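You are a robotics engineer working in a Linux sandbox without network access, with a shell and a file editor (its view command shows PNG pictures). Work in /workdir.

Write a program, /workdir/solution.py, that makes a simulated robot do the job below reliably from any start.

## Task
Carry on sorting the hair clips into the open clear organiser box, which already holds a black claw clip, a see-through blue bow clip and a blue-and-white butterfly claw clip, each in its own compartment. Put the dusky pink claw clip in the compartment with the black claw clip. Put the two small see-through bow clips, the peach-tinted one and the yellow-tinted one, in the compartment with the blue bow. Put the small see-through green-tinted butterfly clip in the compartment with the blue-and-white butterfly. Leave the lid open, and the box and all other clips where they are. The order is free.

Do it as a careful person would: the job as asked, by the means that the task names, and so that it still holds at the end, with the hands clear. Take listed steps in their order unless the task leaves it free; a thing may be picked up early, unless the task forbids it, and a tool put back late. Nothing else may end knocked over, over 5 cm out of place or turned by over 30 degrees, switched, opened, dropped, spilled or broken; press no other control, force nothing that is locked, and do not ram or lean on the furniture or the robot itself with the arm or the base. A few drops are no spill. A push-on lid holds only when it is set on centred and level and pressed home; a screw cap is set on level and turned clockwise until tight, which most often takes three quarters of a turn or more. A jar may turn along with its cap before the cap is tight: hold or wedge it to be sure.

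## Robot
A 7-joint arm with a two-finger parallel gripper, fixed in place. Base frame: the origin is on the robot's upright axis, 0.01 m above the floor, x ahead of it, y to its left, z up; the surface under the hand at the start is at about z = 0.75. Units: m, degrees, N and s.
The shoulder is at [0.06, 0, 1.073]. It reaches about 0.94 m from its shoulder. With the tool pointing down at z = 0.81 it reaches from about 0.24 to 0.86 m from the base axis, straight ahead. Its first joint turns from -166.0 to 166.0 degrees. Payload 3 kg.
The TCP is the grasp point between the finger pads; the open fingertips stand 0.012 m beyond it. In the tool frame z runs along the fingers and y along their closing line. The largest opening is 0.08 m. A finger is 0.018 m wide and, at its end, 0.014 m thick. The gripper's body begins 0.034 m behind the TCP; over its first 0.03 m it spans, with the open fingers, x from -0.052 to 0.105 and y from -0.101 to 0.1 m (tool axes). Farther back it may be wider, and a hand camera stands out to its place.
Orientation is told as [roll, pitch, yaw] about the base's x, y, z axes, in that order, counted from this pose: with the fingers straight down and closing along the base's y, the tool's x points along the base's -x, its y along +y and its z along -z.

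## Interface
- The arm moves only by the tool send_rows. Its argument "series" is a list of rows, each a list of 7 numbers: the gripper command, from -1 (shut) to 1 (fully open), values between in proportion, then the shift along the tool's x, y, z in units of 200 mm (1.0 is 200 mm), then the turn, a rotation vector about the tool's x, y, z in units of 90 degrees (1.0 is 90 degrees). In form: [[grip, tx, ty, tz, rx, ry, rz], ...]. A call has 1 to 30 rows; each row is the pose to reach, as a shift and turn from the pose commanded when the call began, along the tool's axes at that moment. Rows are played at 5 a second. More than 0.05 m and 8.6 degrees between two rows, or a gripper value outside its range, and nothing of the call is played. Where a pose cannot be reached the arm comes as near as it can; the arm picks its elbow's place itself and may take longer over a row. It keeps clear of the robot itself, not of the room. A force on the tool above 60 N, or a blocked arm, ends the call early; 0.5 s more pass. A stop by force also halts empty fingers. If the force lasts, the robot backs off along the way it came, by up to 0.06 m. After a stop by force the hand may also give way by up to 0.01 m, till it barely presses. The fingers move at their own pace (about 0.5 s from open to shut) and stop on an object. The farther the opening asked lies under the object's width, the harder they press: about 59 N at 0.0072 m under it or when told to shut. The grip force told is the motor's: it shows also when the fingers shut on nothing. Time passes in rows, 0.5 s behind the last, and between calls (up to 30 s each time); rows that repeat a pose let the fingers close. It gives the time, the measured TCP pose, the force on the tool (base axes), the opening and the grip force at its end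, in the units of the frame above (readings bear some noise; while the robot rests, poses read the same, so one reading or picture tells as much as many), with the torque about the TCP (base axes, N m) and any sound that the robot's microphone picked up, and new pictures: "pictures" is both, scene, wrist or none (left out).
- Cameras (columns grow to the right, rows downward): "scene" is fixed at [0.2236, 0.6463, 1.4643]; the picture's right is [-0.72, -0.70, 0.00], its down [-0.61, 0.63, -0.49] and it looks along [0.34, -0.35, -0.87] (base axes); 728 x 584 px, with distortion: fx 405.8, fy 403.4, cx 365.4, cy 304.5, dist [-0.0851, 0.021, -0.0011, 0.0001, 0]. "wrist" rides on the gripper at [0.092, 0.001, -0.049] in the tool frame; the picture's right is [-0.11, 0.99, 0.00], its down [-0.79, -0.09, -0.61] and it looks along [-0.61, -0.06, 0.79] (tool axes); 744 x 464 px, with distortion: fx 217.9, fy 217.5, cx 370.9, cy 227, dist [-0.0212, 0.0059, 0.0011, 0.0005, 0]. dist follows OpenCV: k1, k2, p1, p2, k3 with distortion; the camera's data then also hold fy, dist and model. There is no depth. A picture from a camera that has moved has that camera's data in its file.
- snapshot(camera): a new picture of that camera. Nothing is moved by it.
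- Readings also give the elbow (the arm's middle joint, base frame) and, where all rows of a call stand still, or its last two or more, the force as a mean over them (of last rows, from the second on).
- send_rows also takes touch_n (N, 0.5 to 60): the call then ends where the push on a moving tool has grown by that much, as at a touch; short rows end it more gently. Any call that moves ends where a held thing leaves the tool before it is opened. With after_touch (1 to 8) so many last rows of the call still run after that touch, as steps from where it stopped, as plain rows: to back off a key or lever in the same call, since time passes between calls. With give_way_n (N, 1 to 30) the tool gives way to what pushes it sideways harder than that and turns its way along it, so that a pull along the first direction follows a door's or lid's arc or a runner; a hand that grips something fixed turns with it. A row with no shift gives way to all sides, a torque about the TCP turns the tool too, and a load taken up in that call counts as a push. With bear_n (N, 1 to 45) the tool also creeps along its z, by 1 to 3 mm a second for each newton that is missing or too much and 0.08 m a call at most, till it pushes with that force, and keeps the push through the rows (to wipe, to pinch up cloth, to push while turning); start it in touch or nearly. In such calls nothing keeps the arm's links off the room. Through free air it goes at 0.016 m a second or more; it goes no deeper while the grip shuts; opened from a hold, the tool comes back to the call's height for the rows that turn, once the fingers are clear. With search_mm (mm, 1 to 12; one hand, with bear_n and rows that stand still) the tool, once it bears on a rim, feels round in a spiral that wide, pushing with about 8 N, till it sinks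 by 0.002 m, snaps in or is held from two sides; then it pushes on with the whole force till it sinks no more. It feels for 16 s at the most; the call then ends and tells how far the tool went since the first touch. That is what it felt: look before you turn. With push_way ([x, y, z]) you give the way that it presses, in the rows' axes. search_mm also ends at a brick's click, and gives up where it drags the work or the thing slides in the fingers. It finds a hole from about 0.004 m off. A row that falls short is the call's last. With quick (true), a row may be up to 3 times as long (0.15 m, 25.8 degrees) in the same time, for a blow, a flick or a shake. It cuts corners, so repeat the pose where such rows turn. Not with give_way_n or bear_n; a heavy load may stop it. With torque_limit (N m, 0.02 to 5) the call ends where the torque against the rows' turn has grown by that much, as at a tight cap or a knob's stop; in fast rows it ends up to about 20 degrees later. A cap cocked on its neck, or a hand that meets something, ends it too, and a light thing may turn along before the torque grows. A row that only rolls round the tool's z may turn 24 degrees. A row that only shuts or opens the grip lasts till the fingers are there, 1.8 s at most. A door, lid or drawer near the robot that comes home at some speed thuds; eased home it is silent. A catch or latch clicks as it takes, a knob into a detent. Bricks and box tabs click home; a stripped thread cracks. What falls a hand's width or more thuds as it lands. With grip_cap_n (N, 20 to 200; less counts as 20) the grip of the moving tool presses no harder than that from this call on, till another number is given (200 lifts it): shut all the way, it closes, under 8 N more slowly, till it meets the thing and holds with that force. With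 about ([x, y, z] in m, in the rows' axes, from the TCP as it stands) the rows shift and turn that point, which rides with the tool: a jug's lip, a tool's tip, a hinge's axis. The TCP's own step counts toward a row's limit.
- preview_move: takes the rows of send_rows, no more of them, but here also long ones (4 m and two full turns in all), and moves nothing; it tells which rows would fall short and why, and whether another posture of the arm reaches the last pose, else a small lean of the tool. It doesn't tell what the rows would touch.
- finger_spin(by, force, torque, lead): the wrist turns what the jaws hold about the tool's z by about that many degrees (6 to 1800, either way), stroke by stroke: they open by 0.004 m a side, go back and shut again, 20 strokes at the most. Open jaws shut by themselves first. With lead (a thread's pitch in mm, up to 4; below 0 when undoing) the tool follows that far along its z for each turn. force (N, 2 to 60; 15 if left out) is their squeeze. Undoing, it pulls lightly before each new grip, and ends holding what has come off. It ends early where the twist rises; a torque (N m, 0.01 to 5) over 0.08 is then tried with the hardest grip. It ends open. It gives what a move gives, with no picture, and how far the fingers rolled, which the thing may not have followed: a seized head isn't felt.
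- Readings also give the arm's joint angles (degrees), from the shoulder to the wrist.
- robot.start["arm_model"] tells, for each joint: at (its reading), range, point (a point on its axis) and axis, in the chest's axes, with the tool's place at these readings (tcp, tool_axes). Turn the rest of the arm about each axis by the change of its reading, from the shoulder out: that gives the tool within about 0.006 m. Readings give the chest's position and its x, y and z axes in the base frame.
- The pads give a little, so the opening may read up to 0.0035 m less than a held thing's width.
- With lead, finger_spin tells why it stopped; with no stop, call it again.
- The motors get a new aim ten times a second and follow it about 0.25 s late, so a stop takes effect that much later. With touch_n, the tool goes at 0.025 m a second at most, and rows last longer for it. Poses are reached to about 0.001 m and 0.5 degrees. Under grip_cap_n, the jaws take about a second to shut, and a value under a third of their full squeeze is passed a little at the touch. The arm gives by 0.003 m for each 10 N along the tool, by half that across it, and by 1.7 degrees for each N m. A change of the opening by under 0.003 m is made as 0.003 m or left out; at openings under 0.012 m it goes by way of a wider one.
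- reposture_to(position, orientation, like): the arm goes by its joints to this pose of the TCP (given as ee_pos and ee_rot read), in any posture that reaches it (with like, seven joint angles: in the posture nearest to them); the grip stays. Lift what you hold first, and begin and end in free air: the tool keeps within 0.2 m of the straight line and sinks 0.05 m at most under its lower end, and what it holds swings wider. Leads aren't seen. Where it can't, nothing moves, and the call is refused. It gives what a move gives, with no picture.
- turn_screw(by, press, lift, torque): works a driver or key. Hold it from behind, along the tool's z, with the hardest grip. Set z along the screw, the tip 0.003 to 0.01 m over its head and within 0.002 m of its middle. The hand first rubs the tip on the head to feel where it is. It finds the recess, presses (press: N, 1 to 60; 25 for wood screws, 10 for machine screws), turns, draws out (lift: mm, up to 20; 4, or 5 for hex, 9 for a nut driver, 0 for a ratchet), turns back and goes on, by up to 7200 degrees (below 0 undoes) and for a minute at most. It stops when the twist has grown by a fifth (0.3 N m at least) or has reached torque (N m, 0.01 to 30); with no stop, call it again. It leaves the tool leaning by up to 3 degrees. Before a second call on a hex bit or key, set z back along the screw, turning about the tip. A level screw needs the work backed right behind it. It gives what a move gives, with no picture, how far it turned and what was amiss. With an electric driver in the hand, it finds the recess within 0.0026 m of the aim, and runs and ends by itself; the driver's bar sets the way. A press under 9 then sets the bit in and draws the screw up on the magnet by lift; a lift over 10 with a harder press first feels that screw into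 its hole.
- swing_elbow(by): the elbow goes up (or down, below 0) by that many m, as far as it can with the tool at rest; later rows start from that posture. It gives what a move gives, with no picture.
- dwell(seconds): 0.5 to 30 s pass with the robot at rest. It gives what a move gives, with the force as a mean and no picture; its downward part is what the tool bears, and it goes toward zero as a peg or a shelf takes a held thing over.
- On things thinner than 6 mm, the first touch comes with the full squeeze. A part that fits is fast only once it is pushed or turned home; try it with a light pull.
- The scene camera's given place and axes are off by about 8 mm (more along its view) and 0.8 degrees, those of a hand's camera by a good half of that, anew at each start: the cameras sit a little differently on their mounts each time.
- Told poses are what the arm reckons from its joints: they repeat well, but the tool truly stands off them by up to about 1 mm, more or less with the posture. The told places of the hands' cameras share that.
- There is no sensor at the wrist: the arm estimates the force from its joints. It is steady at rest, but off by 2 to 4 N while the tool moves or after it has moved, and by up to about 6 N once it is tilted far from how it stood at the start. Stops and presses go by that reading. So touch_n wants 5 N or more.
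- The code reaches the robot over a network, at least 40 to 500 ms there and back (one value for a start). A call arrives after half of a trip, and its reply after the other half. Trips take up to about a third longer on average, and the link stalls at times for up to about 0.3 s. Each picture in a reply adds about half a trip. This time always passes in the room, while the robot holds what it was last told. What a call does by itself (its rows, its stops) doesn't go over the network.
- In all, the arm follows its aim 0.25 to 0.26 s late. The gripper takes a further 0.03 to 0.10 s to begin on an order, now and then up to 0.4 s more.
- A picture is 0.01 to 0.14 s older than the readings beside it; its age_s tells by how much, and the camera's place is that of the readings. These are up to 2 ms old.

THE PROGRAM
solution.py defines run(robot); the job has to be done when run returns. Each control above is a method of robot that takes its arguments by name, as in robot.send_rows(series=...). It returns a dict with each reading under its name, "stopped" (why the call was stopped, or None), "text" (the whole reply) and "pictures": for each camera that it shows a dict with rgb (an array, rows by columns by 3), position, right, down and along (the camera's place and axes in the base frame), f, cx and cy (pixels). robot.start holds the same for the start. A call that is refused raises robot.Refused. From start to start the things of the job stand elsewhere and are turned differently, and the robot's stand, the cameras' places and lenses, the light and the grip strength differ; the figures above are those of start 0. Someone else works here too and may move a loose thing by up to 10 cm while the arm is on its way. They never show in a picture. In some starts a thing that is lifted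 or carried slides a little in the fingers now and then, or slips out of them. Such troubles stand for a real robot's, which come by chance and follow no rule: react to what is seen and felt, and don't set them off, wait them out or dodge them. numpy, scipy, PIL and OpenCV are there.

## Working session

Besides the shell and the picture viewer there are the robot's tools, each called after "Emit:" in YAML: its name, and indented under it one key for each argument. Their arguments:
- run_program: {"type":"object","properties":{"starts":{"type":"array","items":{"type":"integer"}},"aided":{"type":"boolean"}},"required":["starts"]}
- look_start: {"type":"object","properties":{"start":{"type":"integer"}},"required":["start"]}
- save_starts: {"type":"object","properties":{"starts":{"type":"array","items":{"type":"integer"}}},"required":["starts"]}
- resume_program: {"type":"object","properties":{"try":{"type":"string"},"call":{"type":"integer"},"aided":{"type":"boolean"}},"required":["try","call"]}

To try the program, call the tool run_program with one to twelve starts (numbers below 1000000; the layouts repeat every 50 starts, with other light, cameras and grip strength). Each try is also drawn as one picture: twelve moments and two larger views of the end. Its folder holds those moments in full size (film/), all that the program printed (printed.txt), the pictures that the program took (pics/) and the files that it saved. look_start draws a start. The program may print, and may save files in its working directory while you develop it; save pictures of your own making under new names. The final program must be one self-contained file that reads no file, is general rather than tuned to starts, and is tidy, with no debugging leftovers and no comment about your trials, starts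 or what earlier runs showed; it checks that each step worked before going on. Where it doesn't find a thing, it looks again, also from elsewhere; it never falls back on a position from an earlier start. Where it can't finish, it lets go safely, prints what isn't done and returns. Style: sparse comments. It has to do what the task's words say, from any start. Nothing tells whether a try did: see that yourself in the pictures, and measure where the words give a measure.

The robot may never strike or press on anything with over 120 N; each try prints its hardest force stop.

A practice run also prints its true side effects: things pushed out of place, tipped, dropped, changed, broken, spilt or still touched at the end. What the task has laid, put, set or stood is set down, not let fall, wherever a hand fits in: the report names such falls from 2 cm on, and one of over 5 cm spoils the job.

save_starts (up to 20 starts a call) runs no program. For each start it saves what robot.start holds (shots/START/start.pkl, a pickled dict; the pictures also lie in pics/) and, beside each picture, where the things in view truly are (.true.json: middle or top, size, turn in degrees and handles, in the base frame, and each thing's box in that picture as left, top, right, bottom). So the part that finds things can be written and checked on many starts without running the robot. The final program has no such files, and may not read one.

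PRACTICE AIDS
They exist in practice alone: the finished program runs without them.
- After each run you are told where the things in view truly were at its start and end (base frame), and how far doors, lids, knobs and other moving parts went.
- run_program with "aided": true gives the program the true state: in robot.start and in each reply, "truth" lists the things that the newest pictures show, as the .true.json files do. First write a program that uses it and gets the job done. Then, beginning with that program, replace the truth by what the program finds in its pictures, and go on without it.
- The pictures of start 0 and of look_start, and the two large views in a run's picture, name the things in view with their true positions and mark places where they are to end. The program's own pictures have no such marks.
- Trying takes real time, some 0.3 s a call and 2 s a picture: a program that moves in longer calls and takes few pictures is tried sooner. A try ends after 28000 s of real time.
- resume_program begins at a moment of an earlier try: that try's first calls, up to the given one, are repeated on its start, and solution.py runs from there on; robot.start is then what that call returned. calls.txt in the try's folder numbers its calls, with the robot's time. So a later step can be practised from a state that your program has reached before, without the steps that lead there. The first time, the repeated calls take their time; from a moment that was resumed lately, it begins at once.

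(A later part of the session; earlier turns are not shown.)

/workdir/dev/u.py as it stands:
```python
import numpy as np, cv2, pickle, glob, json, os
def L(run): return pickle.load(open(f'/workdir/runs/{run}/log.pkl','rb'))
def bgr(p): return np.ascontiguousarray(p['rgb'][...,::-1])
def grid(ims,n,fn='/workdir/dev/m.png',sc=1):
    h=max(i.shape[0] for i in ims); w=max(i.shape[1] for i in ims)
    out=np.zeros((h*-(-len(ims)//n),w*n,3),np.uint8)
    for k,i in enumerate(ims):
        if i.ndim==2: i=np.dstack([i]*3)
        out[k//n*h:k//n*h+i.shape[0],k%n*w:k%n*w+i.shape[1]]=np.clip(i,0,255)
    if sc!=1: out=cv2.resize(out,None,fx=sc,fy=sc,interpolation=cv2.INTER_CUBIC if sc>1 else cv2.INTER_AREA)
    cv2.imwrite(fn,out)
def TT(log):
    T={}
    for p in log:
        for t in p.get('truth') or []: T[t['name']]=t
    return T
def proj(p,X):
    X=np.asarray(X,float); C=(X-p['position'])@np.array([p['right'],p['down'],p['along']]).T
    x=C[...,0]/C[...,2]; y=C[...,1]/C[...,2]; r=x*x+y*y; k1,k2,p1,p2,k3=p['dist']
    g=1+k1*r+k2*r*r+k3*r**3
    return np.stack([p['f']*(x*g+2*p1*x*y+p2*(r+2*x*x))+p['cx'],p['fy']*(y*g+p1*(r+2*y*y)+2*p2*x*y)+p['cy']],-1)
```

```bash
cd /workdir && cat src/a_*.py src/c_*.py src/f_*.py
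```

```text
"""Sort four hair clips into the compartments of the organiser box that hold their like."""
import collections
import contextlib
import functools
import itertools

import cv2
import numpy as np
from scipy import ndimage
from scipy.optimize import least_squares
from scipy.spatial.transform import Rotation

UP = np.array([0.0, 0.0, 1.0])
TOOL_DOWN = np.diag([-1.0, 1.0, -1.0])
SHOULDER = np.array([0.06, 0.0, 1.073])
TIP = 0.012
DESK_HEIGHTS = np.arange(0.742, 0.78, 0.004)
HOVER = 0.085
CARRY = 0.038
CLAW_GRIP, CLAW_WAIST = 0.021, 0.012
FRONT = -0.11
# Where to look for clips from: distance from the shoulder's axis, swing from the box, spin of the hand.
SURVEYS = [[(0.5, -22, 90), (0.52, 3, 90), (0.55, 28, 90), (0.76, 30, 90), (0.76, 12, 90)],
           [(0.78, 18, -90), (0.76, 36, -90), (0.56, 36, -90), (0.58, 16, -90), (0.42, 20, -90), (0.48, -8, -90)],
           [(0.48, -30, 0), (0.42, 0, 0), (0.44, 30, 0), (0.62, 36, 0), (0.62, 12, 0), (0.78, 14, 0), (0.78, 32, 0)]]


def turn(axis, degrees):
    return Rotation.from_euler(axis, degrees, degrees=True).as_matrix()


def wrap(angle, period=360.0):
    return (angle + period / 2) % period - period / 2


def heading(degrees):
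    return np.array([np.cos(np.radians(degrees)), np.sin(np.radians(degrees)), 0.0])


def bearing(p):
    return np.degrees(np.arctan2(p[1] - SHOULDER[1], p[0] - SHOULDER[0]))


def radius(p):
    return np.hypot(p[0] - SHOULDER[0], p[1] - SHOULDER[1])


def polar(r, degrees, z):
    return at_height(SHOULDER + r * heading(degrees), z)


def at_height(p, z):
    return np.array([p[0], p[1], z], float)


def apart(p, q):
    return float(np.hypot(p[0] - q[0], p[1] - q[1]))


def corners(*spans):
    return np.array(list(itertools.product(*spans)), float)


def blur(image, sigma):
    return cv2.GaussianBlur(image, (0, 0), sigma)


def slopes(image):
    down, right = np.gradient(image)
    return right + 1j * down


# ---------------------------------------------------------------- the arm

class Setback(Exception):
    """A step did not work; it may be tried again."""


class Slip(Setback):
    def __str__(self):
        return "the clip has slipped out"


class DeadEnd(Setback):
    """A step that would fail in the same way again."""


class GiveUp(Exception):
    pass


def tool_axes(p, spin, lean=0.0, side=0.0):
    """Spin 0 has the camera on the base's side; a lean points the fingers away from the base."""
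    return turn("z", bearing(p)) @ turn("YXZ", (-lean, side, spin)) @ TOOL_DOWN


def tool_angles(p, axes):
    pitch, side, spin = Rotation.from_matrix(turn("z", -bearing(p)) @ axes @ TOOL_DOWN).as_euler("YXZ", degrees=True)
    return np.array([45 + wrap(spin - 45), -pitch, side])


def headroom(angles):
    """How much lower the open fingers may hang when the hand leans like this."""
    return 0.07 * np.sin(np.radians(np.hypot(angles[1], angles[2])))


def stretch(p, lean, side=0.0):
    """Distance from the shoulder to the wrist."""
    out, up, lean = radius(p), p[2] - SHOULDER[2], np.radians(lean)
    along = (out * np.sin(lean) - up * np.cos(lean)) * np.cos(np.radians(side))
    return np.hypot(along - 0.207, np.sqrt(out ** 2 + up ** 2 - along ** 2) - 0.088)


def least_lean(p):
    leans = np.arange(0.0, 46.0)
    return leans[np.maximum(stretch(p, leans), 0.714).argmin()]


def upright(p, spin):
    return np.array([spin, least_lean(p), 0.0])


def within_reach(p, lean, limit=0.714):
    places = [polar(r, bearing(p), p[2]) for r in np.arange(radius(p), 0.0, -0.001)]
    return next((place for place in places if stretch(place, lean) <= limit), places[-1])


class Arm:
    def __init__(self, robot):
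        self.robot = robot
        self.calls_left, self.bumps_left = 900, 4
        self.opening = 0.08
        self.mount = np.zeros(6)
        self.read(robot.start)
        place, axes = camera_pose(robot.start["pictures"]["wrist"])
        self.camera_place, self.camera_axes = (place - self.tcp) @ self.axes, self.axes.T @ axes

    def read(self, reply):
        self.width = reply["width"]
        self.stopped = reply.get("stopped")
        self.set_pose(np.array(reply["ee_pos"], float), turn("xyz", reply["ee_rot"]) @ TOOL_DOWN)

    def set_pose(self, tcp, axes):
        self.tcp, self.axes, self.angles = tcp, axes, tool_angles(tcp, axes)

    def holding(self):
        return self.opening == 0 and self.width > 0.004

    def send(self, poses, **options):
        self.calls_left -= 1
        if self.calls_left == 0:
            raise GiveUp("too many tries")
        rows = [np.r_[self.opening / 0.04 - 1, (p - self.tcp) @ self.axes / 0.2,
                      Rotation.from_matrix(self.axes.T @ axes).as_rotvec(degrees=True) / 90].tolist()
                for p, axes in poses]
        width = self.width
        self.read(self.robot.send_rows(series=rows, **options))
        if self.stopped and self.opening == 0 and abs(self.width - width) > 0.0005:
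            self.width = self.robot.dwell(seconds=1.0)["width"]

    def path(self, goal, angles, step):
        """Poses on a line, or on an arc where the line passes close to the base. Long rolls come first."""
        ends = np.array([(radius(p), bearing(p), p[2]) for p in (self.tcp, goal)])
        out, swing, up = np.ptp(ends, axis=0)
        spin, lean, side = angles - self.angles
        length, tilt = np.linalg.norm([out, ends[:, 0].max() * np.radians(swing), up]), np.hypot(lean, side)
        count = int(max(length / step, (swing + tilt) / 3.0)) + 1
        rolls = int(max(0.0, abs(spin) + swing + tilt - 7.2 * count) / 22)
        roll = 22 * np.sign(spin)
        poses = [(self.tcp, self.axes @ turn("z", -roll * (k + 1))) for k in range(rolls)]
        count = max(count, int((abs(spin - roll * rolls) + swing + tilt) / 7.2) + 1)
        line, arc = np.linspace(self.tcp, goal, count + 1), [polar(*state) for state in np.linspace(*ends, count + 1)]
        turns = np.linspace(self.angles + [roll * rolls, 0, 0], angles, count + 1)
        axes = [tool_axes(p, *turned) for p, turned in zip(arc, turns)]
        return poses + list(zip(line if min(map(radius, line)) > 0.33 else arc, axes))[1:]

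    def move(self, goal, angles, step=0.04, **options):
        for _ in range(5):
            poses = self.path(goal, angles, step)
            self.send(poses[:30], **options)
            if self.stopped or len(poses) <= 30:
                break
        if self.stopped and not options:
            if "held thing" in self.stopped:
                raise Slip
            self.bumps_left -= 1
            raise (DeadEnd if self.bumps_left > 0 else GiveUp)("the hand met something")

    def feel(self, goal, angles):
        """Goes slowly toward the goal, as far as the first touch. An early one may be noise, so it is checked."""
        self.move(goal, angles, step=0.002, touch_n=5.5)
        if np.linalg.norm(goal - self.tcp) > 0.01:
            self.move(goal, angles, step=0.002, touch_n=5.5)

    def rise(self, z, step=0.02):
        if z > self.tcp[2]:
            self.move(at_height(self.tcp, z), self.angles, step)

    def jaws(self, opening):
        self.opening = float(np.clip(opening, 0.0, 0.08))
        self.send([(self.tcp, self.axes)] * (3 if opening else 6), grip_cap_n=20)

    def look(self):
        picture = self.robot.snapshot(camera="wrist")["pictures"]["wrist"]
        place, axes = camera_pose(picture)
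        axes = axes @ self.camera_axes.T
        self.set_pose(place - axes @ self.camera_place, axes)
        return View(picture, self.tcp, self.axes, self.width, self.mount)

    def look_from(self, place, spin):
        place = within_reach(place, 25)
        place = place + UP * headroom(upright(place, spin))
        self.move(place, upright(place, spin))
        return self.look()


# ---------------------------------------------------------------- room for the hand

Grasp = collections.namedtuple("Grasp", "tcp angles opening width square")


def clutter(views, sheet, desk):
    """For each cell: 0 on bare desk, else how bad a touch is. Flat clips look dark or faint, and don't tip."""
    patches = [Patch(view, sheet) for view in views]
    faint = [p.busy > max(0.016, 3 * np.median(p.busy[p.seen])) for p in patches]
    dark = [p.light < -0.5 for p in patches]
    bold = [((np.hypot(p.red, 0.7 * p.blue) > 0.06) & (p.light > -0.7)) | (p.light > 0.18) for p in patches]
    return np.max([weight * (carve(views, sheet, [mask | ~p.seen for mask, p in zip(masks, patches)],
                                   desk + np.arange(0.003, 0.016, 0.003)) > 0)
                   for weight, masks in ((0.12, faint), (0.3, dark), (1.0, bold))], axis=0).astype(np.float32)


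def hand_is_clear(tcp, axes, box):
    """Whether the low parts of the hand, other than the fingertips, keep off the desk, the box and the wall."""
    shanks = corners((-0.011, 0.011), np.linspace(-0.05, 0.05, 5), [-0.021])
    body = corners((-0.025, 0.025), np.linspace(-0.102, 0.102, 21), [-0.034])
    camera = corners(np.linspace(0.03, 0.115, 9), (-0.024, 0.024), [-0.034])
    tips = tcp + corners((-0.009, 0.009), (-0.036, 0.036), [TIP]) @ axes.T
    hand = tcp + np.vstack([shanks, body, camera]) @ axes.T
    heights = box.local(hand)[:, 2]
    low = np.vstack([hand[heights < RIM + 0.002], tips])
    return heights.min() > 0.018 and box.gap(low).min() > 0.001 and box.wall_gap(hand).min() > 0


def hand_pose(aim, yaw, box):
    """The most upright pose with that closing direction for which there is reach and room, or None."""
    lean = least_lean(aim)
    aim = within_reach(aim, lean, 0.7195)
    longest = max(stretch(aim, lean - 1), 0.715)
    lowest, highest = [-110, -22, -28], [200, max(lean + 4, np.interp(radius(aim), (0.5, 0.6), (22, 37))), 28]
    for nod in sorted(range(-45, 46, 3), key=abs):
        axes = turn("ZY", (yaw, nod)) @ TOOL_DOWN
        angles = tool_angles(aim, axes)
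        tcp = aim - UP * ((corners((-0.009, 0.009), [0], [TIP]) @ axes[2]).min() + TIP)
        reached = (lowest < angles).all() and (angles < highest).all() and stretch(aim, *angles[1:]) <= longest
        if reached and hand_is_clear(tcp, axes, box):
            return tcp, angles
    return None


def hand_poses(clip, box):
    """A pose for each closing direction. The claw can be held high by its flat ends, else only at its waist."""
    for yaw in [bearing(clip.middle) + 180, *(box.yaw + np.arange(0, 360, 90)), *(clip.yaw + np.arange(0, 360, 10))]:
        askew = abs(wrap(yaw - clip.yaw, 180))
        height = 0.0 if clip.name != CLAW else CLAW_GRIP if askew > 89 else CLAW_WAIST
        pose = hand_pose(at_height(clip.middle, box.centre[2] + TIP + height), yaw, box)
        if pose:
            yield askew, yaw, *pose


def grasp_options(clip, box):
    """Ways to take the clip, each with a price and the cells its fingers sweep. Only square ones fit the box."""
    for askew, yaw, tcp, angles in hand_poses(clip, box):
        level, tilt = turn("z", yaw), np.hypot(*angles[1:])
        x, y, _ = ((clip.outline - tcp) @ level).T
        for offset in (0.0,) if least_lean(tcp) else (0.0, 0.003, -0.003, 0.006, -0.006):
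            between = y[np.abs(x - offset - np.clip(x.mean(), -0.01, 0.01)) < 0.011]
            if len(between) < len(y) / 6:
                continue
            width = np.ptp(between) + 0.0005
            price = 0 if askew > 89 else 35 if askew < 1 and clip.flat else 60
            square = price < 60 and tilt < 13 and offset == 0
            price += tilt + 8000 * abs(offset) + 50 * (not square)
            place = tcp + level @ [offset, (between.min() + between.max()) / 2, 0]
            for room, more in ((0.014, 0), (0.007, 20), (0.004, 50)):
                sweep = np.outer([-1, 1], np.linspace(width / 2, (width + room) / 2 + 0.015, 12)).ravel()
                swept = place + corners(np.linspace(-0.009, 0.009, 10), sweep, [0]) @ level.T
                yield price + more, Grasp(place, angles, width + room, width, square), swept


def choose_grasp(clip, box, views, failed):
    """The best grasp, and how close its fingers come to other things."""
    sheet = Sheet(at_height(clip.middle, box.centre[2] + WING_HEIGHT), 0.09, 0.001)
    others = np.ones((sheet.size,) * 2, np.uint8)
    cv2.fillConvexPoly(others, cv2.convexHull(np.int32(np.round(sheet.cell(clip.outline)))), 0)
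    away = ndimage.distance_transform_edt(others) - (5 if clip.name == CLAW else 0)
    harm = clutter(views, sheet, box.centre[2])
    harm = blur(harm * (away > np.where(harm > 0.2, 2, 7)), 1.5)
    choices = []
    for price, grasp, swept in grasp_options(clip, box):
        touched = ndimage.map_coordinates(harm, sheet.cell(swept).T[::-1], order=1)
        price += 400 * touched.max() + 300 * touched.mean() + abs(grasp.angles[0] - 60) / 100
        price += 60 * sum(apart(grasp.tcp, old.tcp) < 0.008 and abs(wrap(grasp.angles[0] - old.angles[0], 180)) < 12
                          for old in failed)
        choices.append((price, grasp, touched.max()))
    if not choices:
        raise DeadEnd("no room for the hand at the " + clip.name)
    trace("grasp", [(round(p), np.round(g.angles).tolist(), g.opening, g.square, t) for p, g, t in sorted(choices, key=lambda c: c[0])[:1]])
    return min(choices, key=lambda choice: choice[0])[1:]


def open_place(near, box, views):
    """A place on bare desk close by, where the upright hand has room all round."""
    sheet = Sheet(at_height(near, box.centre[2] + WING_HEIGHT), 0.25, 0.002)
    points = sheet.points()
    taken = ndimage.binary_opening(clutter(views, sheet, box.centre[2]) > 0, border_value=1)
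    room = ndimage.distance_transform_edt(np.pad(~taken, 1))[1:-1, 1:-1] * sheet.step
    radii = np.linalg.norm((points - SHOULDER)[..., :2], axis=-1)
    lacks = (10 * np.maximum(0.05 - room, 0) + 3 * np.maximum(0.125 - box.gap(points), 0)
             + 10 * np.maximum(np.abs(radii - 0.61) - 0.165, 0))
    cost = lacks + np.linalg.norm(points - near, axis=-1) + (room < 0.03)
    return points.reshape(-1, 3)[cost.argmin()]


def release_offset(width, height, lean):
    """How far toward an end of its compartment the fingers may stand with their tips at that height."""
    depth = RIM - height
    finger = np.interp(depth, (0.018, 0.033), (0.015, 0.0264))
    return 0.044 - (width + 0.003) / 2 - finger - np.sin(np.radians(lean)) * max(depth - TIP, 0)
```

```bash
cd /workdir && cat dev/lib.py dev/tail.py dev/ex15.py dev/t52.py dev/s.sh; ls runs/037_start253 | head -20
```

```text
import glob,sys
sys.path.insert(0,'/workdir/dev')
from u import *
for _f in sorted(glob.glob('/workdir/src/*.py')): exec(compile(open(_f).read(),_f,'exec'))
def views(log):
    m=np.zeros(6); V=[]
    for p in log:
        if p['cam']!='wrist': continue
        v=View(p,p['p'],p['R'],p.get('w',.08),m); v.tag=p['tag']; v.truth={t['name']:t for t in p.get('truth') or []}; V.append(v)
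    return V
RUNS=sorted(os.path.basename(d) for d in glob.glob('/workdir/runs/01[12]_*'))
def boxtruth(l):
    T=TT(l); c=np.mean([T[f'organiser box {k} compartment']['top'] for k in('first','third','fifth')],0); yaw=T['organiser box first compartment']['yaw']
    return at_height(c+.01875*heading(yaw),l[0]['touch'][2] if 'touch' in l[0] else c[2]-.003),yaw
def calibrated(run):
    l=L(run); m,c,y=pickle.load(open('/workdir/dev/cal.pkl','rb'))[run]; V=views(l); V[0].mount[:]=m
    for v in V: v.clear=v.clear_of_hand()
    return l,V,Box(c,y)
trace=print
def runviews(run):
    l=L(run); m,c,y=pickle.load(open(f'/workdir/runs/{run}/cal.pkl','rb')); V=views(l); V[0].mount[:]=m
    for v in V: v.clear=v.clear_of_hand()
    b=Box(c,y); W=[v for v in V if v.tag in('measure_box','find_box','sight_box')][-5:]
    if W: b.find_wall(W)
    return l,V,b
def facepairs(runs=('014_start53','014_start60','014_start62')):
    for run in runs:
        l,V,box=runviews(run); k=0
        while k<len(V)-1:
            if V[k].tag.split()[0] in('lying','fallen','last'):
                name=V[k].tag.split(' ',1)[1]; t=V[k].truth.get(name+' hair clip')
                if t and t['centre'][2]>.5: yield run,k,name,t,V[k:k+2],box
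                k+=1
            k+=1

import pickle, time, traceback
_S={}
def _fmt(x):
    if isinstance(x,np.ndarray): return '['+' '.join('%.4f'%v for v in x.ravel())+']'
    if isinstance(x,(float,np.floating)): return '%.4g'%x
    if isinstance(x,(list,tuple)): return '('+' '.join(map(_fmt,x))+')'
    return str(x)[:90]
def trace(*a,peek=None):
    job=_S.get('job'); s='%4.0f p%d '%(_S.get('clock',0),len(_S['log']))+' '.join(map(_fmt,a))
    if peek and _S['aided']:
        o=_S['robot'].snapshot(camera='wrist'); _keep(o,job.arm,'peek '+a[0]); T={t['name']:t for t in o['truth']}; b=job.box
        t=T.get(peek+' hair clip')
        if t and a[0]!='placed': s+=' | inhand %s y%.0f t%d'%(np.round((t['centre']-job.arm.tcp)@job.arm.axes*1e3),wrap(t['yaw']-bearing(job.arm.tcp)-job.arm.angles[0],90),t['tilt'])
        if a[0] in('placed','lowered'):
            for n in ['clear organiser box','blue bow',peek]:
                t=T.get(n+' hair clip',T.get(n))
                if t: s+=' | %s %.0f %.0f %.0f y%.0f t%d'%(n[:5],*b.local(t['centre'])*1e3,wrap(t['yaw']-b.yaw),t['tilt'])
    print(s,file=open('state.txt','a'))
def _keep(o,arm,tag):
    pic=dict(o['pictures']['wrist']); place,axes=camera_pose(pic); axes=axes@arm.camera_axes.T
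    pic.update(tag=tag,truth=o.get('truth'),p=place-axes@arm.camera_place,R=axes,cam='wrist',w=arm.width); _S['log'].append(pic)
class _Proxy:
    def __init__(s,r): s.r=r; s.start=r.start; s.Refused=r.Refused; s.end=time.time()+2400
    def check(s):
        if time.time()>s.end: raise RuntimeError('time budget')
    def snapshot(s,**k):
        s.check(); o=s.r.snapshot(**k); _keep(o,_S['job'].arm,[f.name for f in traceback.extract_stack() if f.name not in('look','look_from','two_views','<dictcomp>','snapshot','<listcomp>')][-1]); return {'pictures':o['pictures']}
    def dwell(s,**k): return s.r.dwell(**k)
    def send_rows(s,**k):
        s.check(); o=s.r.send_rows(**k); _S['clock']=o['clock']
        print('%.1f'%o['clock'],len(k['series']),o['ee_pos'],o['width'],o['wrist_force'],o['joint angles'],o['stopped'],o.get('sound'),file=open('moves.txt','a'))
        return o
_run=run; _init=Job.__init__
def _i(s,r): _init(s,r); _S['job']=s
Job.__init__=_i
def run(robot):
    _S.update(log=[],robot=robot,aided='truth' in robot.start)
    try: _run(_Proxy(robot))
    except Exception: print('CRASH',''.join(traceback.format_exc().splitlines(True)[-7:]))
    finally:
        j=_S['job']; pickle.dump(_S['log'],open('log.pkl','wb')); pickle.dump((j.arm.mount,j.box and j.box.centre,j.box and j.box.yaw),open('cal.pkl','wb'))

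_i2=Job.__init__
def _i3(s,r): _i2(s,r); s.left=[CLAW]; s.box_untouched=False
Job.__init__=_i3
_fb=Job.find_box
def _fb2(s):
    s.arm.opening=.08; s.arm.rise(1.0); _fb(s)
Job.find_box=_fb2
_ai=Arm.__init__
def _ai2(s,robot):
    if 'wrist' not in robot.start.get('pictures',{}):
        robot.start=dict(robot.start); robot.start['pictures']=robot.r.snapshot(camera='wrist')['pictures']
    _ai(s,robot)
Arm.__init__=_ai2
import glob,re,collections
C=collections.defaultdict(list)
for f in sorted(glob.glob('/workdir/runs/0[1-9]*/state.txt')):
    run=f.split('/')[-2]
    if int(run[:3]) in (27,28,29,33,34) or int(run[:3])<13: continue
    n=0; first=None; last=None; prev=None
    for l in open(f):
        m=re.search(r'(lowered|placed) (\w+).*\| blue +(-?\d+) (-?\d+) (-?\d+) y(-?\d+) t(\d+)',l)
        if not m: continue
        if m[1]=='placed' and m[2] in('peach','yellow'): n+=1
        t=int(m[7]); last=(int(m[4]),int(m[6]),t)
        if first is None and t>10: first=(m[1],{'peach':'bow','yellow':'bow'}.get(m[2],m[2]),n); at=last
    if last: C[first].append((run,at if first else None,last))
for k,v in sorted(C.items(),key=str):
    print(k,len(v),'tilts',dict(collections.Counter(x[2][2] for x in v)),[x for x in v if x[2][2]>33])
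S=collections.defaultdict(list)
for k,v in C.items():
    for r,at,last in v: S[int(r.split('start')[1])].append((r[:3],(k[1][0]+str(k[2]) if k else '-')+('!' if last[2]>33 else '')))
print({s:' '.join(x[1] for x in sorted(v)) for s,v in sorted(S.items()) if len(v)>1 or v[0][1][0] in 'p-'})
#!/bin/bash
# brief view of runs: dev/s.sh 015 [regex]
for d in /workdir/runs/$1*; do echo "== $(basename $d)"; grep -E "${2:-SETBACK|shut|set down|change|placed|claw [0-9]}" $d/state.txt | sed -E 's/ (bow|butterfly)//; s/ \| clear [^|]*//; s/; the commanded.*one//' | cut -c1-150; done
cal.pkl
calls.txt
film
film.png
log.pkl
moves.txt
pics
printed.txt
solution.py
state.txt
```

```bash
cd /workdir && cat src/d_*.py src/e_*.py; grep -vE " lead " runs/037_start253/state.txt | cut -c1-170 | head -50
```

```text
# ---------------------------------------------------------------- the box

PITCH = 0.0375
DIVIDER_TOP = 0.0528
FLOOR = 0.0018
RIM = 0.055
HALF_LENGTH, HALF_WIDTH = 0.112, 0.0472
DIVIDERS = PITCH * np.arange(-2, 3)
MIDDLES = PITCH * np.arange(-2.5, 3)


def log_grey(view):
    return np.log(view.rgb.mean(-1).astype(np.float32) + 8)


def line_votes(flat, seen, step, offsets, length):
    """How well faint bright lines run down the picture at these offsets from each cell."""
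    smooth = cv2.GaussianBlur(flat, (0, 0), sigmaX=0.0013 / step, sigmaY=0.004 / step)
    ridge = -cv2.Sobel(smooth, -1, 2, 0, ksize=1) * (0.001 / step) ** 2
    votes = seen * np.tanh(ridge / 0.003) / (1 + cv2.blur(ridge ** 2, (7, 7)) / 0.02 ** 2)
    votes = cv2.blur(votes, (1, int(length / step) | 1), borderType=cv2.BORDER_CONSTANT)
    return sum(cv2.warpAffine(votes, np.float32([[1, 0, -offset / step], [0, 1, 0]]), votes.shape[::-1])
               for offset in offsets) / len(offsets)


def search_box(views, centre, half, heights, yaws, step=0.002):
    """The place, yaw and desk height at which the box's bright edges fit the pictures best."""
    best = (-1.0, None, None)
    for desk in heights:
        layers = [[view.sample(Sheet(at_height(centre, desk + level), half, step).points(), log_grey(view))
                   for view in views] for level in (DIVIDER_TOP, FLOOR)]
        for yaw in yaws:
            sheet = Sheet(at_height(centre, desk), half, step, yaw)
            rotation = cv2.getRotationMatrix2D((sheet.half, sheet.half), yaw, 1.0)
            across = along = 0.0
            for layer, flare in zip(layers, (0.0027, 0.0)):
                ends, sides = np.outer([HALF_LENGTH + flare, HALF_WIDTH + flare], [-1, 1])
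                for maps in layer:
                    flat, seen = (cv2.warpAffine(np.float32(m), rotation, m.shape) for m in maps)
                    across += line_votes(flat, seen, step, [*DIVIDERS, *ends], 0.09)
                    along += line_votes(flat.T, seen.T, step, sides, 0.215).T
            _, top, _, cell = cv2.minMaxLoc(np.minimum(across + along, 3 * across) / (4 * len(views)))
            if top > best[0]:
                best = (top, sheet.point(cell), yaw)
    return best[1:]


def box_edges():
    """Pieces of the box's bright edges, in its own frame."""
    edges = [[(u, v, DIVIDER_TOP), (u, v + 0.026, DIVIDER_TOP)] for u in DIVIDERS for v in (-0.039, -0.013, 0.013)]
    edges += [[(u, -0.036, FLOOR), (u, -0.004, FLOOR)] for u in (-HALF_LENGTH, *DIVIDERS, HALF_LENGTH)]
    edges += [[(u, v, FLOOR), (u + 0.04, v, FLOOR)] for u in np.arange(-0.1, 0.09, 0.04)
              for v in (-HALF_WIDTH, HALF_WIDTH)]
    edges = np.array(edges)
    return edges[:, :1] + np.linspace(0, 1, 25)[:, None] * (edges[:, 1:] - edges[:, :1])


def trace_edges(view, edges, span):
    """Which edges show near their expected place, their middle pixels, and their normals in mm per pixel."""
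    pixels = view.project(edges)
    place, axes = view.pose()
    normal = (pixels[:, -1] - pixels[:, 0])[:, ::-1] * [1, -1]
    normal /= np.linalg.norm(normal, axis=1, keepdims=True)
    scale = 0.001 * view.focal[0] / np.maximum((edges[:, 12] - place) @ axes[:, 2:], 0.02)
    offsets = np.arange(-60, 61) * 0.1
    spots = pixels[:, :, None] + (normal * scale)[:, None, None] * offsets[:, None]
    profiles = ndimage.map_coordinates(log_grey(view), [spots[..., 1], spots[..., 0]], order=1, mode="nearest")
    ridge = np.median(-36 * ndimage.gaussian_filter1d(profiles, 6, axis=2, order=2), axis=1)
    ridge[:, np.abs(offsets) > span] = -1
    found = offsets[ridge.argmax(1)]
    shown = view.sample(edges)[1].all(1) & (ridge.max(1) > 0.01) & (np.abs(found) < span - 0.2)
    return shown, (pixels[:, 12] + normal * scale * found[:, None])[shown], (normal / scale)[shown]


def fit_mount(view, pads, more_errors=lambda rest: [], rest=()):
    """Corrects the camera's mount so that the pads, and whatever else is given, appear where they are."""
    spread = np.array([0.004] * 3 + [0.007] * 3)

    def errors(x):
        view.mount[:] = x[:6]
        return np.r_[0.7 * (view.project(pads[0]) - pads[1]).ravel(), 0.15 * x[:6] / spread, more_errors(x[6:])]

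    loss = "cauchy" if len(rest) else "linear"
    x = least_squares(errors, np.r_[view.mount, rest], loss=loss, f_scale=0.4, x_scale="jac").x
    view.mount[:] = x[:6]
    return x[6:]


class Box:
    """The organiser: u runs along its row of compartments, v toward its lid, h up from the desk."""

    def __init__(self, centre, yaw, wall_yaw=None):
        self.centre, self.yaw, self.wall_yaw = np.array(centre, float), yaw, wall_yaw
        self.axes = turn("z", yaw)

    def point(self, local):
        return self.centre + np.asarray(local, float) @ self.axes.T

    def local(self, point):
        return (np.asarray(point) - self.centre) @ self.axes

    def gap(self, points):
        """Level distance from the box and its open lid."""
        beyond = np.maximum(np.abs(self.local(points)[..., :2] - [0, 0.062]) - [0.119, 0.118], 0)
        return np.linalg.norm(beyond, axis=-1)

    def hides(self, place, view):
        ray = np.linspace(place, view.pose()[0], 30)
        return self.gap(ray[self.local(ray)[:, 2] < RIM]).min() < 0.015

    def find_wall(self, views):
        """The box need not stand square to the wall behind its lid, whose long edges tell its direction."""
        def strength(yaw):
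            points = Sheet(self.point([0, 0.4, 0]), 0.3, 0.004, yaw).points()[35:115]
            rows = [(np.tanh((blur(flat, 1) - blur(flat, 3)) / 0.02) * seen).mean(1)
                    for flat, seen in (view.sample(points, log_grey(view)) for view in views)]
            return np.square(rows).sum()

        self.wall_yaw = max(self.yaw + np.arange(-35, 36), key=strength)

    def wall_gap(self, points):
        along, toward, _ = ((points - self.centre) @ turn("z", self.wall_yaw)).T
        return 0.19 - 0.1 * np.abs(along) - toward

    def settled(self, views, height_known=True):
        """Like `fitted`, but the box may also be one compartment further along."""
        boxes = [Box(self.point([shift, 0, 0]), self.yaw) for shift in (0, -PITCH, PITCH)]
        return max((box.fitted(views, None, height_known) for box in boxes), key=lambda fit: fit[1])

    def nudged(self, view):
        """Like `fitted`, but the box may have slid by about a centimetre."""
        fits = [Box(self.point(nudge), self.yaw).fitted([view], height_known=False)
                for nudge in 0.007 * corners((0, -1, 1), (0, -1, 1), [0])]
        return max(fits, key=lambda fit: fit[1] - 8 * np.linalg.norm(fit[0].centre - self.centre))

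    def fitted(self, views, pads=None, height_known=True):
        """The box moved onto its edges in the pictures, and the share of edges that agree with it."""
        edges, x = box_edges(), np.r_[self.centre, self.yaw]
        for span in (4.0, 3.0, 2.0, 2.0):
            traces = [trace_edges(view, Box(x[:3], x[3]).point(edges), span) for view in views]

            def errors(x):
                middles = Box(x[:3], x[3]).point(edges[:, 12])
                return np.concatenate([((view.project(middles[shown]) - pixels) * normal).sum(1)
                                       for view, (shown, pixels, normal) in zip(views, traces)])

            if pads:
                x = fit_mount(views[0], pads, errors, x)
            else:
                unit = np.array([0.001, 0.001, 0.0 if height_known else 0.001, 0.5])
                x = x + unit * least_squares(lambda step: np.r_[errors(x + unit * step), 0.01 * step],
                                             np.zeros(4), loss="cauchy", f_scale=0.2 * span).x
        box = Box(x[:3], x[3])
        in_sight = sum(view.sample(box.point(edges))[1].all(1).sum() for view in views)
        return box, (np.abs(errors(x)) < 0.5).sum() / max(in_sight, 15 * len(views))


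# ---------------------------------------------------------------- the clips

WING_HEIGHT = 0.008
# One wing's bright edge line in mm, from the knot outward; the other wing is its mirror image.
WINGS = {
    "peach bow": [(3, 1.7), (11, 1.7), (12.7, -1), (12.3, -4), (10.5, -7), (8, -7.3), (9, -10.7), (7.3, -12),
                  (4.3, -8.7), (2, -1), (2, 3.5), (6.5, 10.5), (10.3, 11.6), (13.5, 7), (13.7, 3.3), (11, 1.7)],
    "yellow bow": [(3, 1.7), (12, 1.7), (14, -1), (14, -4.3), (12, -6.7), (9.3, -6.7), (10, -11), (8, -11.7),
                   (4.7, -8.5), (2, -1), (2, 4.7), (7.3, 10.7), (11.7, 11.7), (15, 7.3), (15.2, 3.7), (12, 1.7)],
    "green butterfly": [(3, -0.6), (12, -0.6), (13.3, -3.5), (12.3, -8), (11, -9.7), (7.5, -9.3), (2, -3.3),
                        (1.7, 1.7), (7.3, 9.3), (11.3, 10.2), (14, 5), (14.7, 1.5), (12, -0.6)],
}
BAR = corners((-0.0125, 0.0125), (-0.003, 0.003), (-0.008, -0.0025))
# The bar's tint against the desk (redness, blueness): bare, and through a wing.
TINTS = {"peach bow": [(0.165, -0.145), (0.076, -0.03)],
         "yellow bow": [(0.088, -0.8), (0.024, -0.05)],
         "green butterfly": [(-0.072, -0.2), (-0.026, -0.06)]}
PASS_MARKS = {"peach bow": 0.47, "yellow bow": 0.39, "green butterfly": 0.4}
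# How a clip can rest: its roll about the bar, and the height of its knot.
FACES = {"upright": (0, WING_HEIGHT), "tilted": (-43, 0.0085), "flipped": (176, 0.002)}
BOWS = ("peach bow", "yellow bow")
BUTTERFLY = "green butterfly"
CLAW = "pink claw"
PINK = 0.15
RIB_SLANT = 6
FINE = 0.0006
HALF_PATTERN = 36

Clip = collections.namedtuple("Clip", "name middle yaw outline flat")


class Patch:
    """A picture laid flat on a sheet, and how it differs from the bare desk around."""

    def __init__(self, view, sheet):
        flat, self.seen = view.sample(sheet.points())
        mm = 0.001 / sheet.step
        self.desk = np.log(cv2.medianBlur(flat.astype(np.uint8), min(int(100 * mm) | 1, 255)) + np.float32(8))
        logs = np.log(flat + 8)
        fine = blur(logs, 1.2 * mm)
        self.lines = blur(logs.mean(-1), 0.4 * mm) - blur(logs.mean(-1), 1.5 * mm)
        self.busy = np.sqrt(blur(((fine - blur(logs, 3 * mm)) ** 2).mean(-1), 2 * mm))
        red, green, blue = np.moveaxis(fine - self.desk, -1, 0)
        self.light, self.red, self.blue = (red + green + blue) / 3, red - green, blue - (red + green) / 2


def spots(view, desk):
    """Small things that lie by themselves, as (likeness, is pink and solid, place)."""
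    place, axes = view.pose()
    height = place[2] - desk
    sheet = Sheet(at_height(place + 0.6 * height * axes[:, 2], desk + WING_HEIGHT), 1.5 * height, 0.0015)
    patch = Patch(view, sheet)
    lumps = blur(np.minimum(patch.busy, 0.04), 6)
    peaks = (lumps == ndimage.maximum_filter(lumps, 11)) & (lumps > 0.006)
    pink = blur(np.float32(patch.red > PINK), 7)
    peaks = (peaks & (pink < 0.3)) | ((pink == ndimage.maximum_filter(pink, 11)) & (pink > 0.6))
    peaks &= np.ptp(patch.desk - np.median(patch.desk[patch.seen], axis=0), axis=-1) < 0.2
    slope = slopes(patch.light)
    offsets = corners(*[range(-24, 25)] * 2).astype(int)
    span = np.hypot(*offsets.T) * sheet.step
    found = []
    for cell in np.argwhere(peaks[24:-24, 24:-24]) + 24:
        solid = pink[tuple(cell)] > 0.6
        core = tuple((cell + offsets[span < 0.014]).T)
        ring = tuple((cell + offsets[np.abs(span - (0.034 if solid else 0.028)) < 0.002]).T)
        if not patch.seen[core].all() or patch.seen[ring].mean() < 0.6:
            continue
        if solid:
            likeness = pink[tuple(cell)] - 3 * (patch.red[ring] > PINK).mean() - (patch.light[ring] < -0.5).mean()
        else:
            straight = abs((slope[core] ** 2).sum()) / (np.abs(slope[core]) ** 2).sum()
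            likeness = 1 - np.percentile(patch.busy[ring], 60) / min(np.percentile(patch.busy[core], 40), 0.02)
            likeness -= 3 * (patch.light[core] < -0.55).mean() + 3 * max(straight - 0.6, 0)
        found.append((likeness, solid, sheet.point(cell[::-1])))
    return found


def soften(tint):
    tint = tint * np.float32([2.5, 1])
    return tint / np.sqrt((tint ** 2).sum(-1, keepdims=True) + 0.09)


def wing_edges(name):
    return [np.pad(WINGS[name], ((0, 0), (0, 1))) * [0.001 * side, 0.001, 0] for side in (-1, 1)]


def clip_patterns(name, face, yaw, sight):
    """Edge lines, tint and see-through area of a clip, as a camera in that direction sees them on a sheet."""
    roll, height = FACES[face]
    axes = turn("xz", (roll, yaw))

    def cells(points):
        points = points @ axes.T + (height - WING_HEIGHT) * UP
        return np.int32(np.round(16 * (HALF_PATTERN + (points - points[:, 2:] * sight / sight[2])[:, :2] / FINE)))

    wings = [cells(edge) for edge in wing_edges(name)]
    layers = np.zeros((3, 2 * HALF_PATTERN + 1, 2 * HALF_PATTERN + 1), np.uint8)
    cv2.fillPoly(layers[0], wings, 255, cv2.LINE_AA, 4)
    cv2.polylines(layers[1], wings, False, 255, 2, cv2.LINE_AA, 4)
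    cv2.fillConvexPoly(layers[2], cv2.convexHull(cells(BAR)), 255, cv2.LINE_AA, 4)
    inside, edge, bar = np.float32(layers) / 255
    lines = np.maximum(0.4 * inside, edge)
    lines = (blur(lines, 0.8) - blur(lines, 2.5)) * (1 - cv2.dilate(bar, None) * (face == "flipped"))
    cover = inside * (face != "flipped")
    tint = blur(np.dstack([bar * (1 - cover), bar * cover]), 2.2) @ np.float32(TINTS[name])
    return lines, soften(tint), inside * (1 - cv2.dilate(bar, None, iterations=3))


def match_wings(views, guess, desk, names, within):
    """The see-through clip near the guess whose edge lines and tinted bar fit best, and by how much it passes."""
    sheet = Sheet(at_height(guess, desk + WING_HEIGHT), 0.052, FINE)
    middles = sheet.points()[HALF_PATTERN:-HALF_PATTERN, HALF_PATTERN:-HALF_PATTERN]
    near = np.uint8(np.linalg.norm(middles - sheet.centre, axis=-1) < within)
    sights = [view.pose()[0] - sheet.centre for view in views]
    patches = [Patch(view, sheet) for view in views]
    lines = np.dstack([np.tanh(p.lines / 0.04) * p.seen for p in patches])
    tint = np.dstack([soften(np.dstack([p.red * p.seen, p.blue * p.seen])) for p in patches])
    opaque = np.dstack([np.float32(np.abs(p.light + 0.07) > 0.3) for p in patches])
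    disc = np.float32(np.hypot(*np.indices((2 * HALF_PATTERN + 1,) * 2) - HALF_PATTERN) < 0.018 / FINE)
    line_power, tint_power = (cv2.matchTemplate((m ** 2).sum(-1), disc, cv2.TM_CCORR) + 20 for m in (lines, tint))

    def fit(name, face, yaw):
        patterns = [np.dstack(layers) for layers in zip(*(clip_patterns(name, face, yaw, s) for s in sights))]
        sums = [cv2.matchTemplate(m, p, cv2.TM_CCORR) for m, p in zip((lines, tint, opaque), patterns)]
        marks = (sums[0] / np.sqrt(line_power * (patterns[0] ** 2).sum())
                 + 0.8 * sums[1] / (tint_power + (patterns[1] ** 2).sum()) - 0.3 * sums[2] / (patterns[2].sum() + 1))
        _, mark, _, cell = cv2.minMaxLoc(marks, near)
        return mark, name, face, yaw, cell

    fits = []
    for name, face in itertools.product(WINGS, FACES):
        rough = max(fit(name, face, yaw) for yaw in range(0, 360, 12))[3]
        fits.append(max(fit(name, face, rough + more) for more in range(-6, 7, 3)))
    trace("match", guess, [(f[0], f[1][:3], f[2][:2]) for f in sorted(fits)[:-4:-1]])

    def margin(this):
        outdone = any(other[0] > this[0] + 0.02 and apart(other[4], this[4]) * FINE < 0.012 for other in fits)
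        return this[0] - PASS_MARKS[this[1]] - 0.1 * outdone - (this[1] not in names)

    _, name, face, yaw, cell = best = max(fits, key=margin)
    middle = sheet.point(np.add(cell, HALF_PATTERN))
    edges = [np.linspace(edge[:-1], edge[1:], 5).reshape(-1, 3) for edge in [*wing_edges(name), BAR]]
    outline = middle + np.vstack(edges) @ turn("xz", (FACES[face][0], yaw)).T
    return Clip(name, middle, yaw, outline, face != "tilted"), margin(best)


def nearest_piece(mask, least):
    """The piece of the mask, of at least that many cells, that lies nearest to its middle."""
    labels, count = ndimage.label(mask)
    pieces = [labels == k for k in 1 + np.flatnonzero(np.bincount(labels.ravel())[1:] >= least)]
    piece = min(pieces, key=lambda p: np.linalg.norm(np.argwhere(p).mean(0) - len(p) / 2), default=mask & False)
    return ndimage.binary_fill_holes(piece)


def carve(views, sheet, masks, heights):
    """For each cell of the sheet: at how many of these heights it falls inside every view's mask."""
    depth = 0
    for z in heights:
        inside = True
        for view, mask in zip(views, masks):
            place = view.pose()[0]
            zoom = cv2.getRotationMatrix2D(tuple(sheet.cell(place)), 0, (place[2] - z) / (place[2] - sheet.centre[2]))
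            inside = inside & (cv2.warpAffine(np.float32(mask), zoom, mask.shape) > 0.5)
        depth = depth + inside
    return depth


def measure_claw(views, guess, desk):
    """The dusky pink claw clip near the guess, or None. It looks narrowest across its slanted ribs."""
    sheet = Sheet(at_height(guess, desk + 0.014), 0.075, FINE)
    masks, shades = [], []
    for view in views:
        patch = Patch(view, sheet)
        pink = ndimage.binary_opening((patch.red > PINK) & patch.seen, iterations=2)
        glint = ndimage.binary_dilation(pink, iterations=8) & (patch.light > 0.45)
        masks.append(nearest_piece(pink | glint, 0.0005 / FINE ** 2))
        shades.append(patch.light[masks[-1]])
    depth = carve(views, sheet, masks, desk + np.arange(0.002, 0.036, 0.002))
    outline = sheet.point(np.argwhere(depth >= 3)[:, ::-1])
    if len(outline) < 0.0005 / FINE ** 2:
        return None
    yaws = np.arange(0, 180, 2)
    breadths = np.array([np.ptp(outline @ heading(yaw + 90)) for yaw in yaws])
    yaw = yaws[ndimage.gaussian_filter1d(breadths, 3, mode="wrap").argmin()] - RIB_SLANT
    local = outline @ turn("z", yaw)
    length, breadth, _ = np.ptp(local, axis=0)
    trace("claw", yaw, length, breadth, depth.max(), np.median(np.concatenate(shades)))
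    if breadth < 0.025 or length > 0.05 or np.median(np.concatenate(shades)) > -0.1:
        return None
    return Clip(CLAW, turn("z", yaw) @ (local.min(0) + local.max(0)) / 2, yaw, outline, False)


def read_homes(views, box):
    """For each clip: its compartment's middle along the box, and the end (in v) that is still free."""
    def in_all_views(height, value):
        patches = [Patch(view, Sheet(box.point([0, 0, height]), 0.15, 0.0015, box.yaw)) for view in views]
        least = np.min([np.where(patch.seen, value(patch), 1.0) for patch in patches], axis=0)
        least = blur(np.float32(np.maximum(least, 0)), 3)[72:129]
        return np.array([least[:, k - 5:k + 6].max(1) for k in np.round(100 + MIDDLES / 0.0015).astype(int)])

    homes, free = {}, list(range(len(MIDDLES)))
    for names, height, value, least in (([CLAW], 0.014, lambda p: -p.light, 0.2),
                                        ([BUTTERFLY], 0.033, lambda p: p.blue - p.red, 0.05),
                                        (BOWS, 0.01, lambda p: p.blue - p.red, 0.018)):
        strength = in_all_views(height, value)
        k = max(free, key=lambda k: strength[k].max())
        trace("homes", names[0], np.round(strength.max(1), 3), strength[k].argmax() * 1.5 - 42)
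        if strength[k].max() < least:
            return None
        free.remove(k)
        homes.update({name: (MIDDLES[k], -1 if strength[k].argmax() > 24 else 1) for name in names})
    return homes


def difference(before, after):
    """The share of fine detail that is new in the later of two samples of a sheet. Small shifts don't count."""
    seen = (before[1] & after[1])[..., None]
    old, new = ((blur(logs, 1.2) - blur(logs, 6)) * seen for logs in np.log([before[0] + 8, after[0] + 8]))
    misfit = np.min([blur(((new - np.roll(old, shift, (0, 1))) ** 2).sum(-1), 5)
                     for shift in itertools.product(range(-3, 4), repeat=2)], axis=0)
    was, now = (blur((detail ** 2).sum(-1), 5) for detail in (old, new))
    return np.sqrt(np.minimum(misfit, 2 * now) / (was + now + 0.01))


def new_things(views_before, views_after, centre):
    """Places that have changed as seen from every side, the plainest first."""
    points = Sheet(centre, 0.2, 0.001).points()
    changes = [difference(old.sample(points), new.sample(points)) for old, new in zip(views_before, views_after)]
    change = blur(np.min(changes, axis=0), 4)
    peaks = (change == ndimage.maximum_filter(change, 25)) & (change > 0.25)
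    trace("new things", np.sort(change[peaks])[::-1][:6])
    return points[peaks][np.argsort(-change[peaks])]
   2 p1 sweep 15 [0.7384 0.1434 0.7590] -91.83 0.9688
  14 p5 homes pink claw [0.5670 0.0050 0.1380 0.0550 0.1070 0.0120] 19.5
  14 p5 homes green butterfly [0.0040 0.0040 0.0310 0.0000 0.3370 0.0040] 13.5
  14 p5 homes peach bow [0.0120 0.0030 0.0700 0.0000 0.0360 0.0150] 19.5
  14 p5 box [0.7445 0.1449 0.7560] -91.83 0.906 [-0.0011 0.0024 0.0060 -0.0027 0.0011 0.0004]
  14 p5 wall 4
  27 p6 refit [-0.0001 0.0007 -0.0001] 0.008186 0.8667
  29 p7 refit [0.0003 0.0001 0.0001] -0.1961 0.8421
  31 p8 refit [0.0010 -0.0005 0.0013] -0.1682 0.7778
  56 p17 match [0.4480 0.2179 0.7640] ((0.7479 pea up) (0.5289 pea fl) (0.4349 pea ti))
  56 p17 grasp ((21 (-15 -0 0) 0.0419 True 0.04999))
  68 p17 down peach bow [0.0007 -0.0001 -0.0007]
  71 p17 shut peach bow 0.0289 0.0279 | inhand [ 1. -0.  6.] y-0 t0
  78 p19 refit [-0.0003 0.0000 0.0001] -0.04718 0.8889
  84 p19 lowered peach bow [-0.0009 -0.0021 0.0204] 0.0289 None | inhand [2. 1. 7.] y-0 t0 | clear 1 -3 26 y-0 t0 | blue  -19 18 9 y-3 t0 | peach -18 -3 25 y90 t0
  99 p21 refit [0.0000 -0.0000 0.0001] 0.02191 0.8889
  99 p21 placed peach bow | clear 1 -3 26 y-0 t0 | blue  -19 18 9 y-3 t0 | peach -16 -10 8 y96 t0
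  99 p22 change 0.7856
 105 p24 match [0.6305 0.2454 0.7640] ((0.5751 gre up) (0.3458 gre ti) (0.252 yel up))
 105 p24 grasp ((36 (-18 -0 0) 0.03418 True 5.115e-11))
 116 p24 down green butterfly [0.0000 -0.0002 -0.0005]
 119 p24 shut green butterfly 0.0205 0.02018 | inhand [-0. -1.  6.] y-1 t0
 126 p26 refit [-0.0002 -0.0002 0.0001] 0.1475 0.7333
 131 p27 refit [0.0008 0.0009 0.0014] -0.208 0.7368
 131 p27 placed green butterfly | clear 1 -3 26 y-0 t0 | blue  -19 18 9 y-3 t1 | green 62 -15 15 y-102 t61
 131 p28 change 0.5559
 134 p28 SETBACK the clip does not show in its compartment [0.0564 -0.1105 0.0839]
 140 p30 match [0.4945 0.2779 0.7640] ((0.6635 yel up) (0.5482 pea up) (0.4241 yel fl))
 140 p30 grasp ((28 (12 -0 0) 0.0449 True 0.06587))
 149 p32 grasp ((18 (12 -0 0) 0.0449 True 0.04278))
 157 p32 down yellow bow [0.0003 -0.0002 -0.0004]
 159 p32 shut yellow bow 0.0313 0.0309 | inhand [ 0. -1.  7.] y-2 t0
 164 p33 SETBACK the clip has slipped out [-0.0241 -0.1175 0.0494]
 170 p35 match [0.6286 0.1722 0.8412] ((0.3507 pea ti) (0.3031 pea up) (0.2759 pea fl))
 178 p37 new things [0.8731 0.3885 0.3603 0.3226 0.3127]
 188 p41 match [0.6718 0.0671 0.7640] ((0.7219 yel up) (0.6042 pea up) (0.3682 pea ti))
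 188 p41 SETBACK no room for the hand at the yellow bow [0.0797 -0.0710 0.0853]
 201 p43 match [0.6145 0.6649 0.7640] ((0.2756 gre up) (0.2455 pea ti) (0.2444 pea fl))
 214 p47 match [0.6220 0.6730 0.7640] ((0.3003 pea ti) (0.2689 gre up) (0.2524 pea fl))
 224 p49 match [0.8645 0.2994 0.7640] ((0.2286 gre ti) (0.2173 pea ti) (0.2051 gre up))
 233 p51 match [0.6328 0.0922 0.8416] ((0.4022 pea up) (0.3755 pea ti) (0.3596 pea fl))
 241 p53 new things [0.8610 0.3814 0.3515 0.3238 0.2979]
 250 p57 match [0.6718 0.0671 0.7640] ((0.6358 yel up) (0.6047 pea up) (0.3795 pea ti))
 250 p57 SETBACK no room for the hand at the yellow bow [0.0798 -0.0708 0.0852]
 258 p59 match [0.6718 0.0671 0.7640] ((0.6968 yel up) (0.6512 pea up) (0.3828 pea ti))
 258 p59 SETBACK no room for the hand at the yellow bow [0.0801 -0.0706 0.0855]
 266 p61 match [0.6718 0.0671 0.7640] ((0.6929 yel up) (0.6434 pea up) (0.3901 pea ti))
 266 p61 SETBACK no room for the hand at the yellow bow [0.0799 -0.0708 0.0839]
 274 p63 match [0.6718 0.0671 0.7640] ((0.7097 yel up) (0.6472 pea up) (0.3964 pea ti))
 274 p63 SETBACK no room for the hand at the yellow bow [0.0803 -0.0704 0.0849]
```

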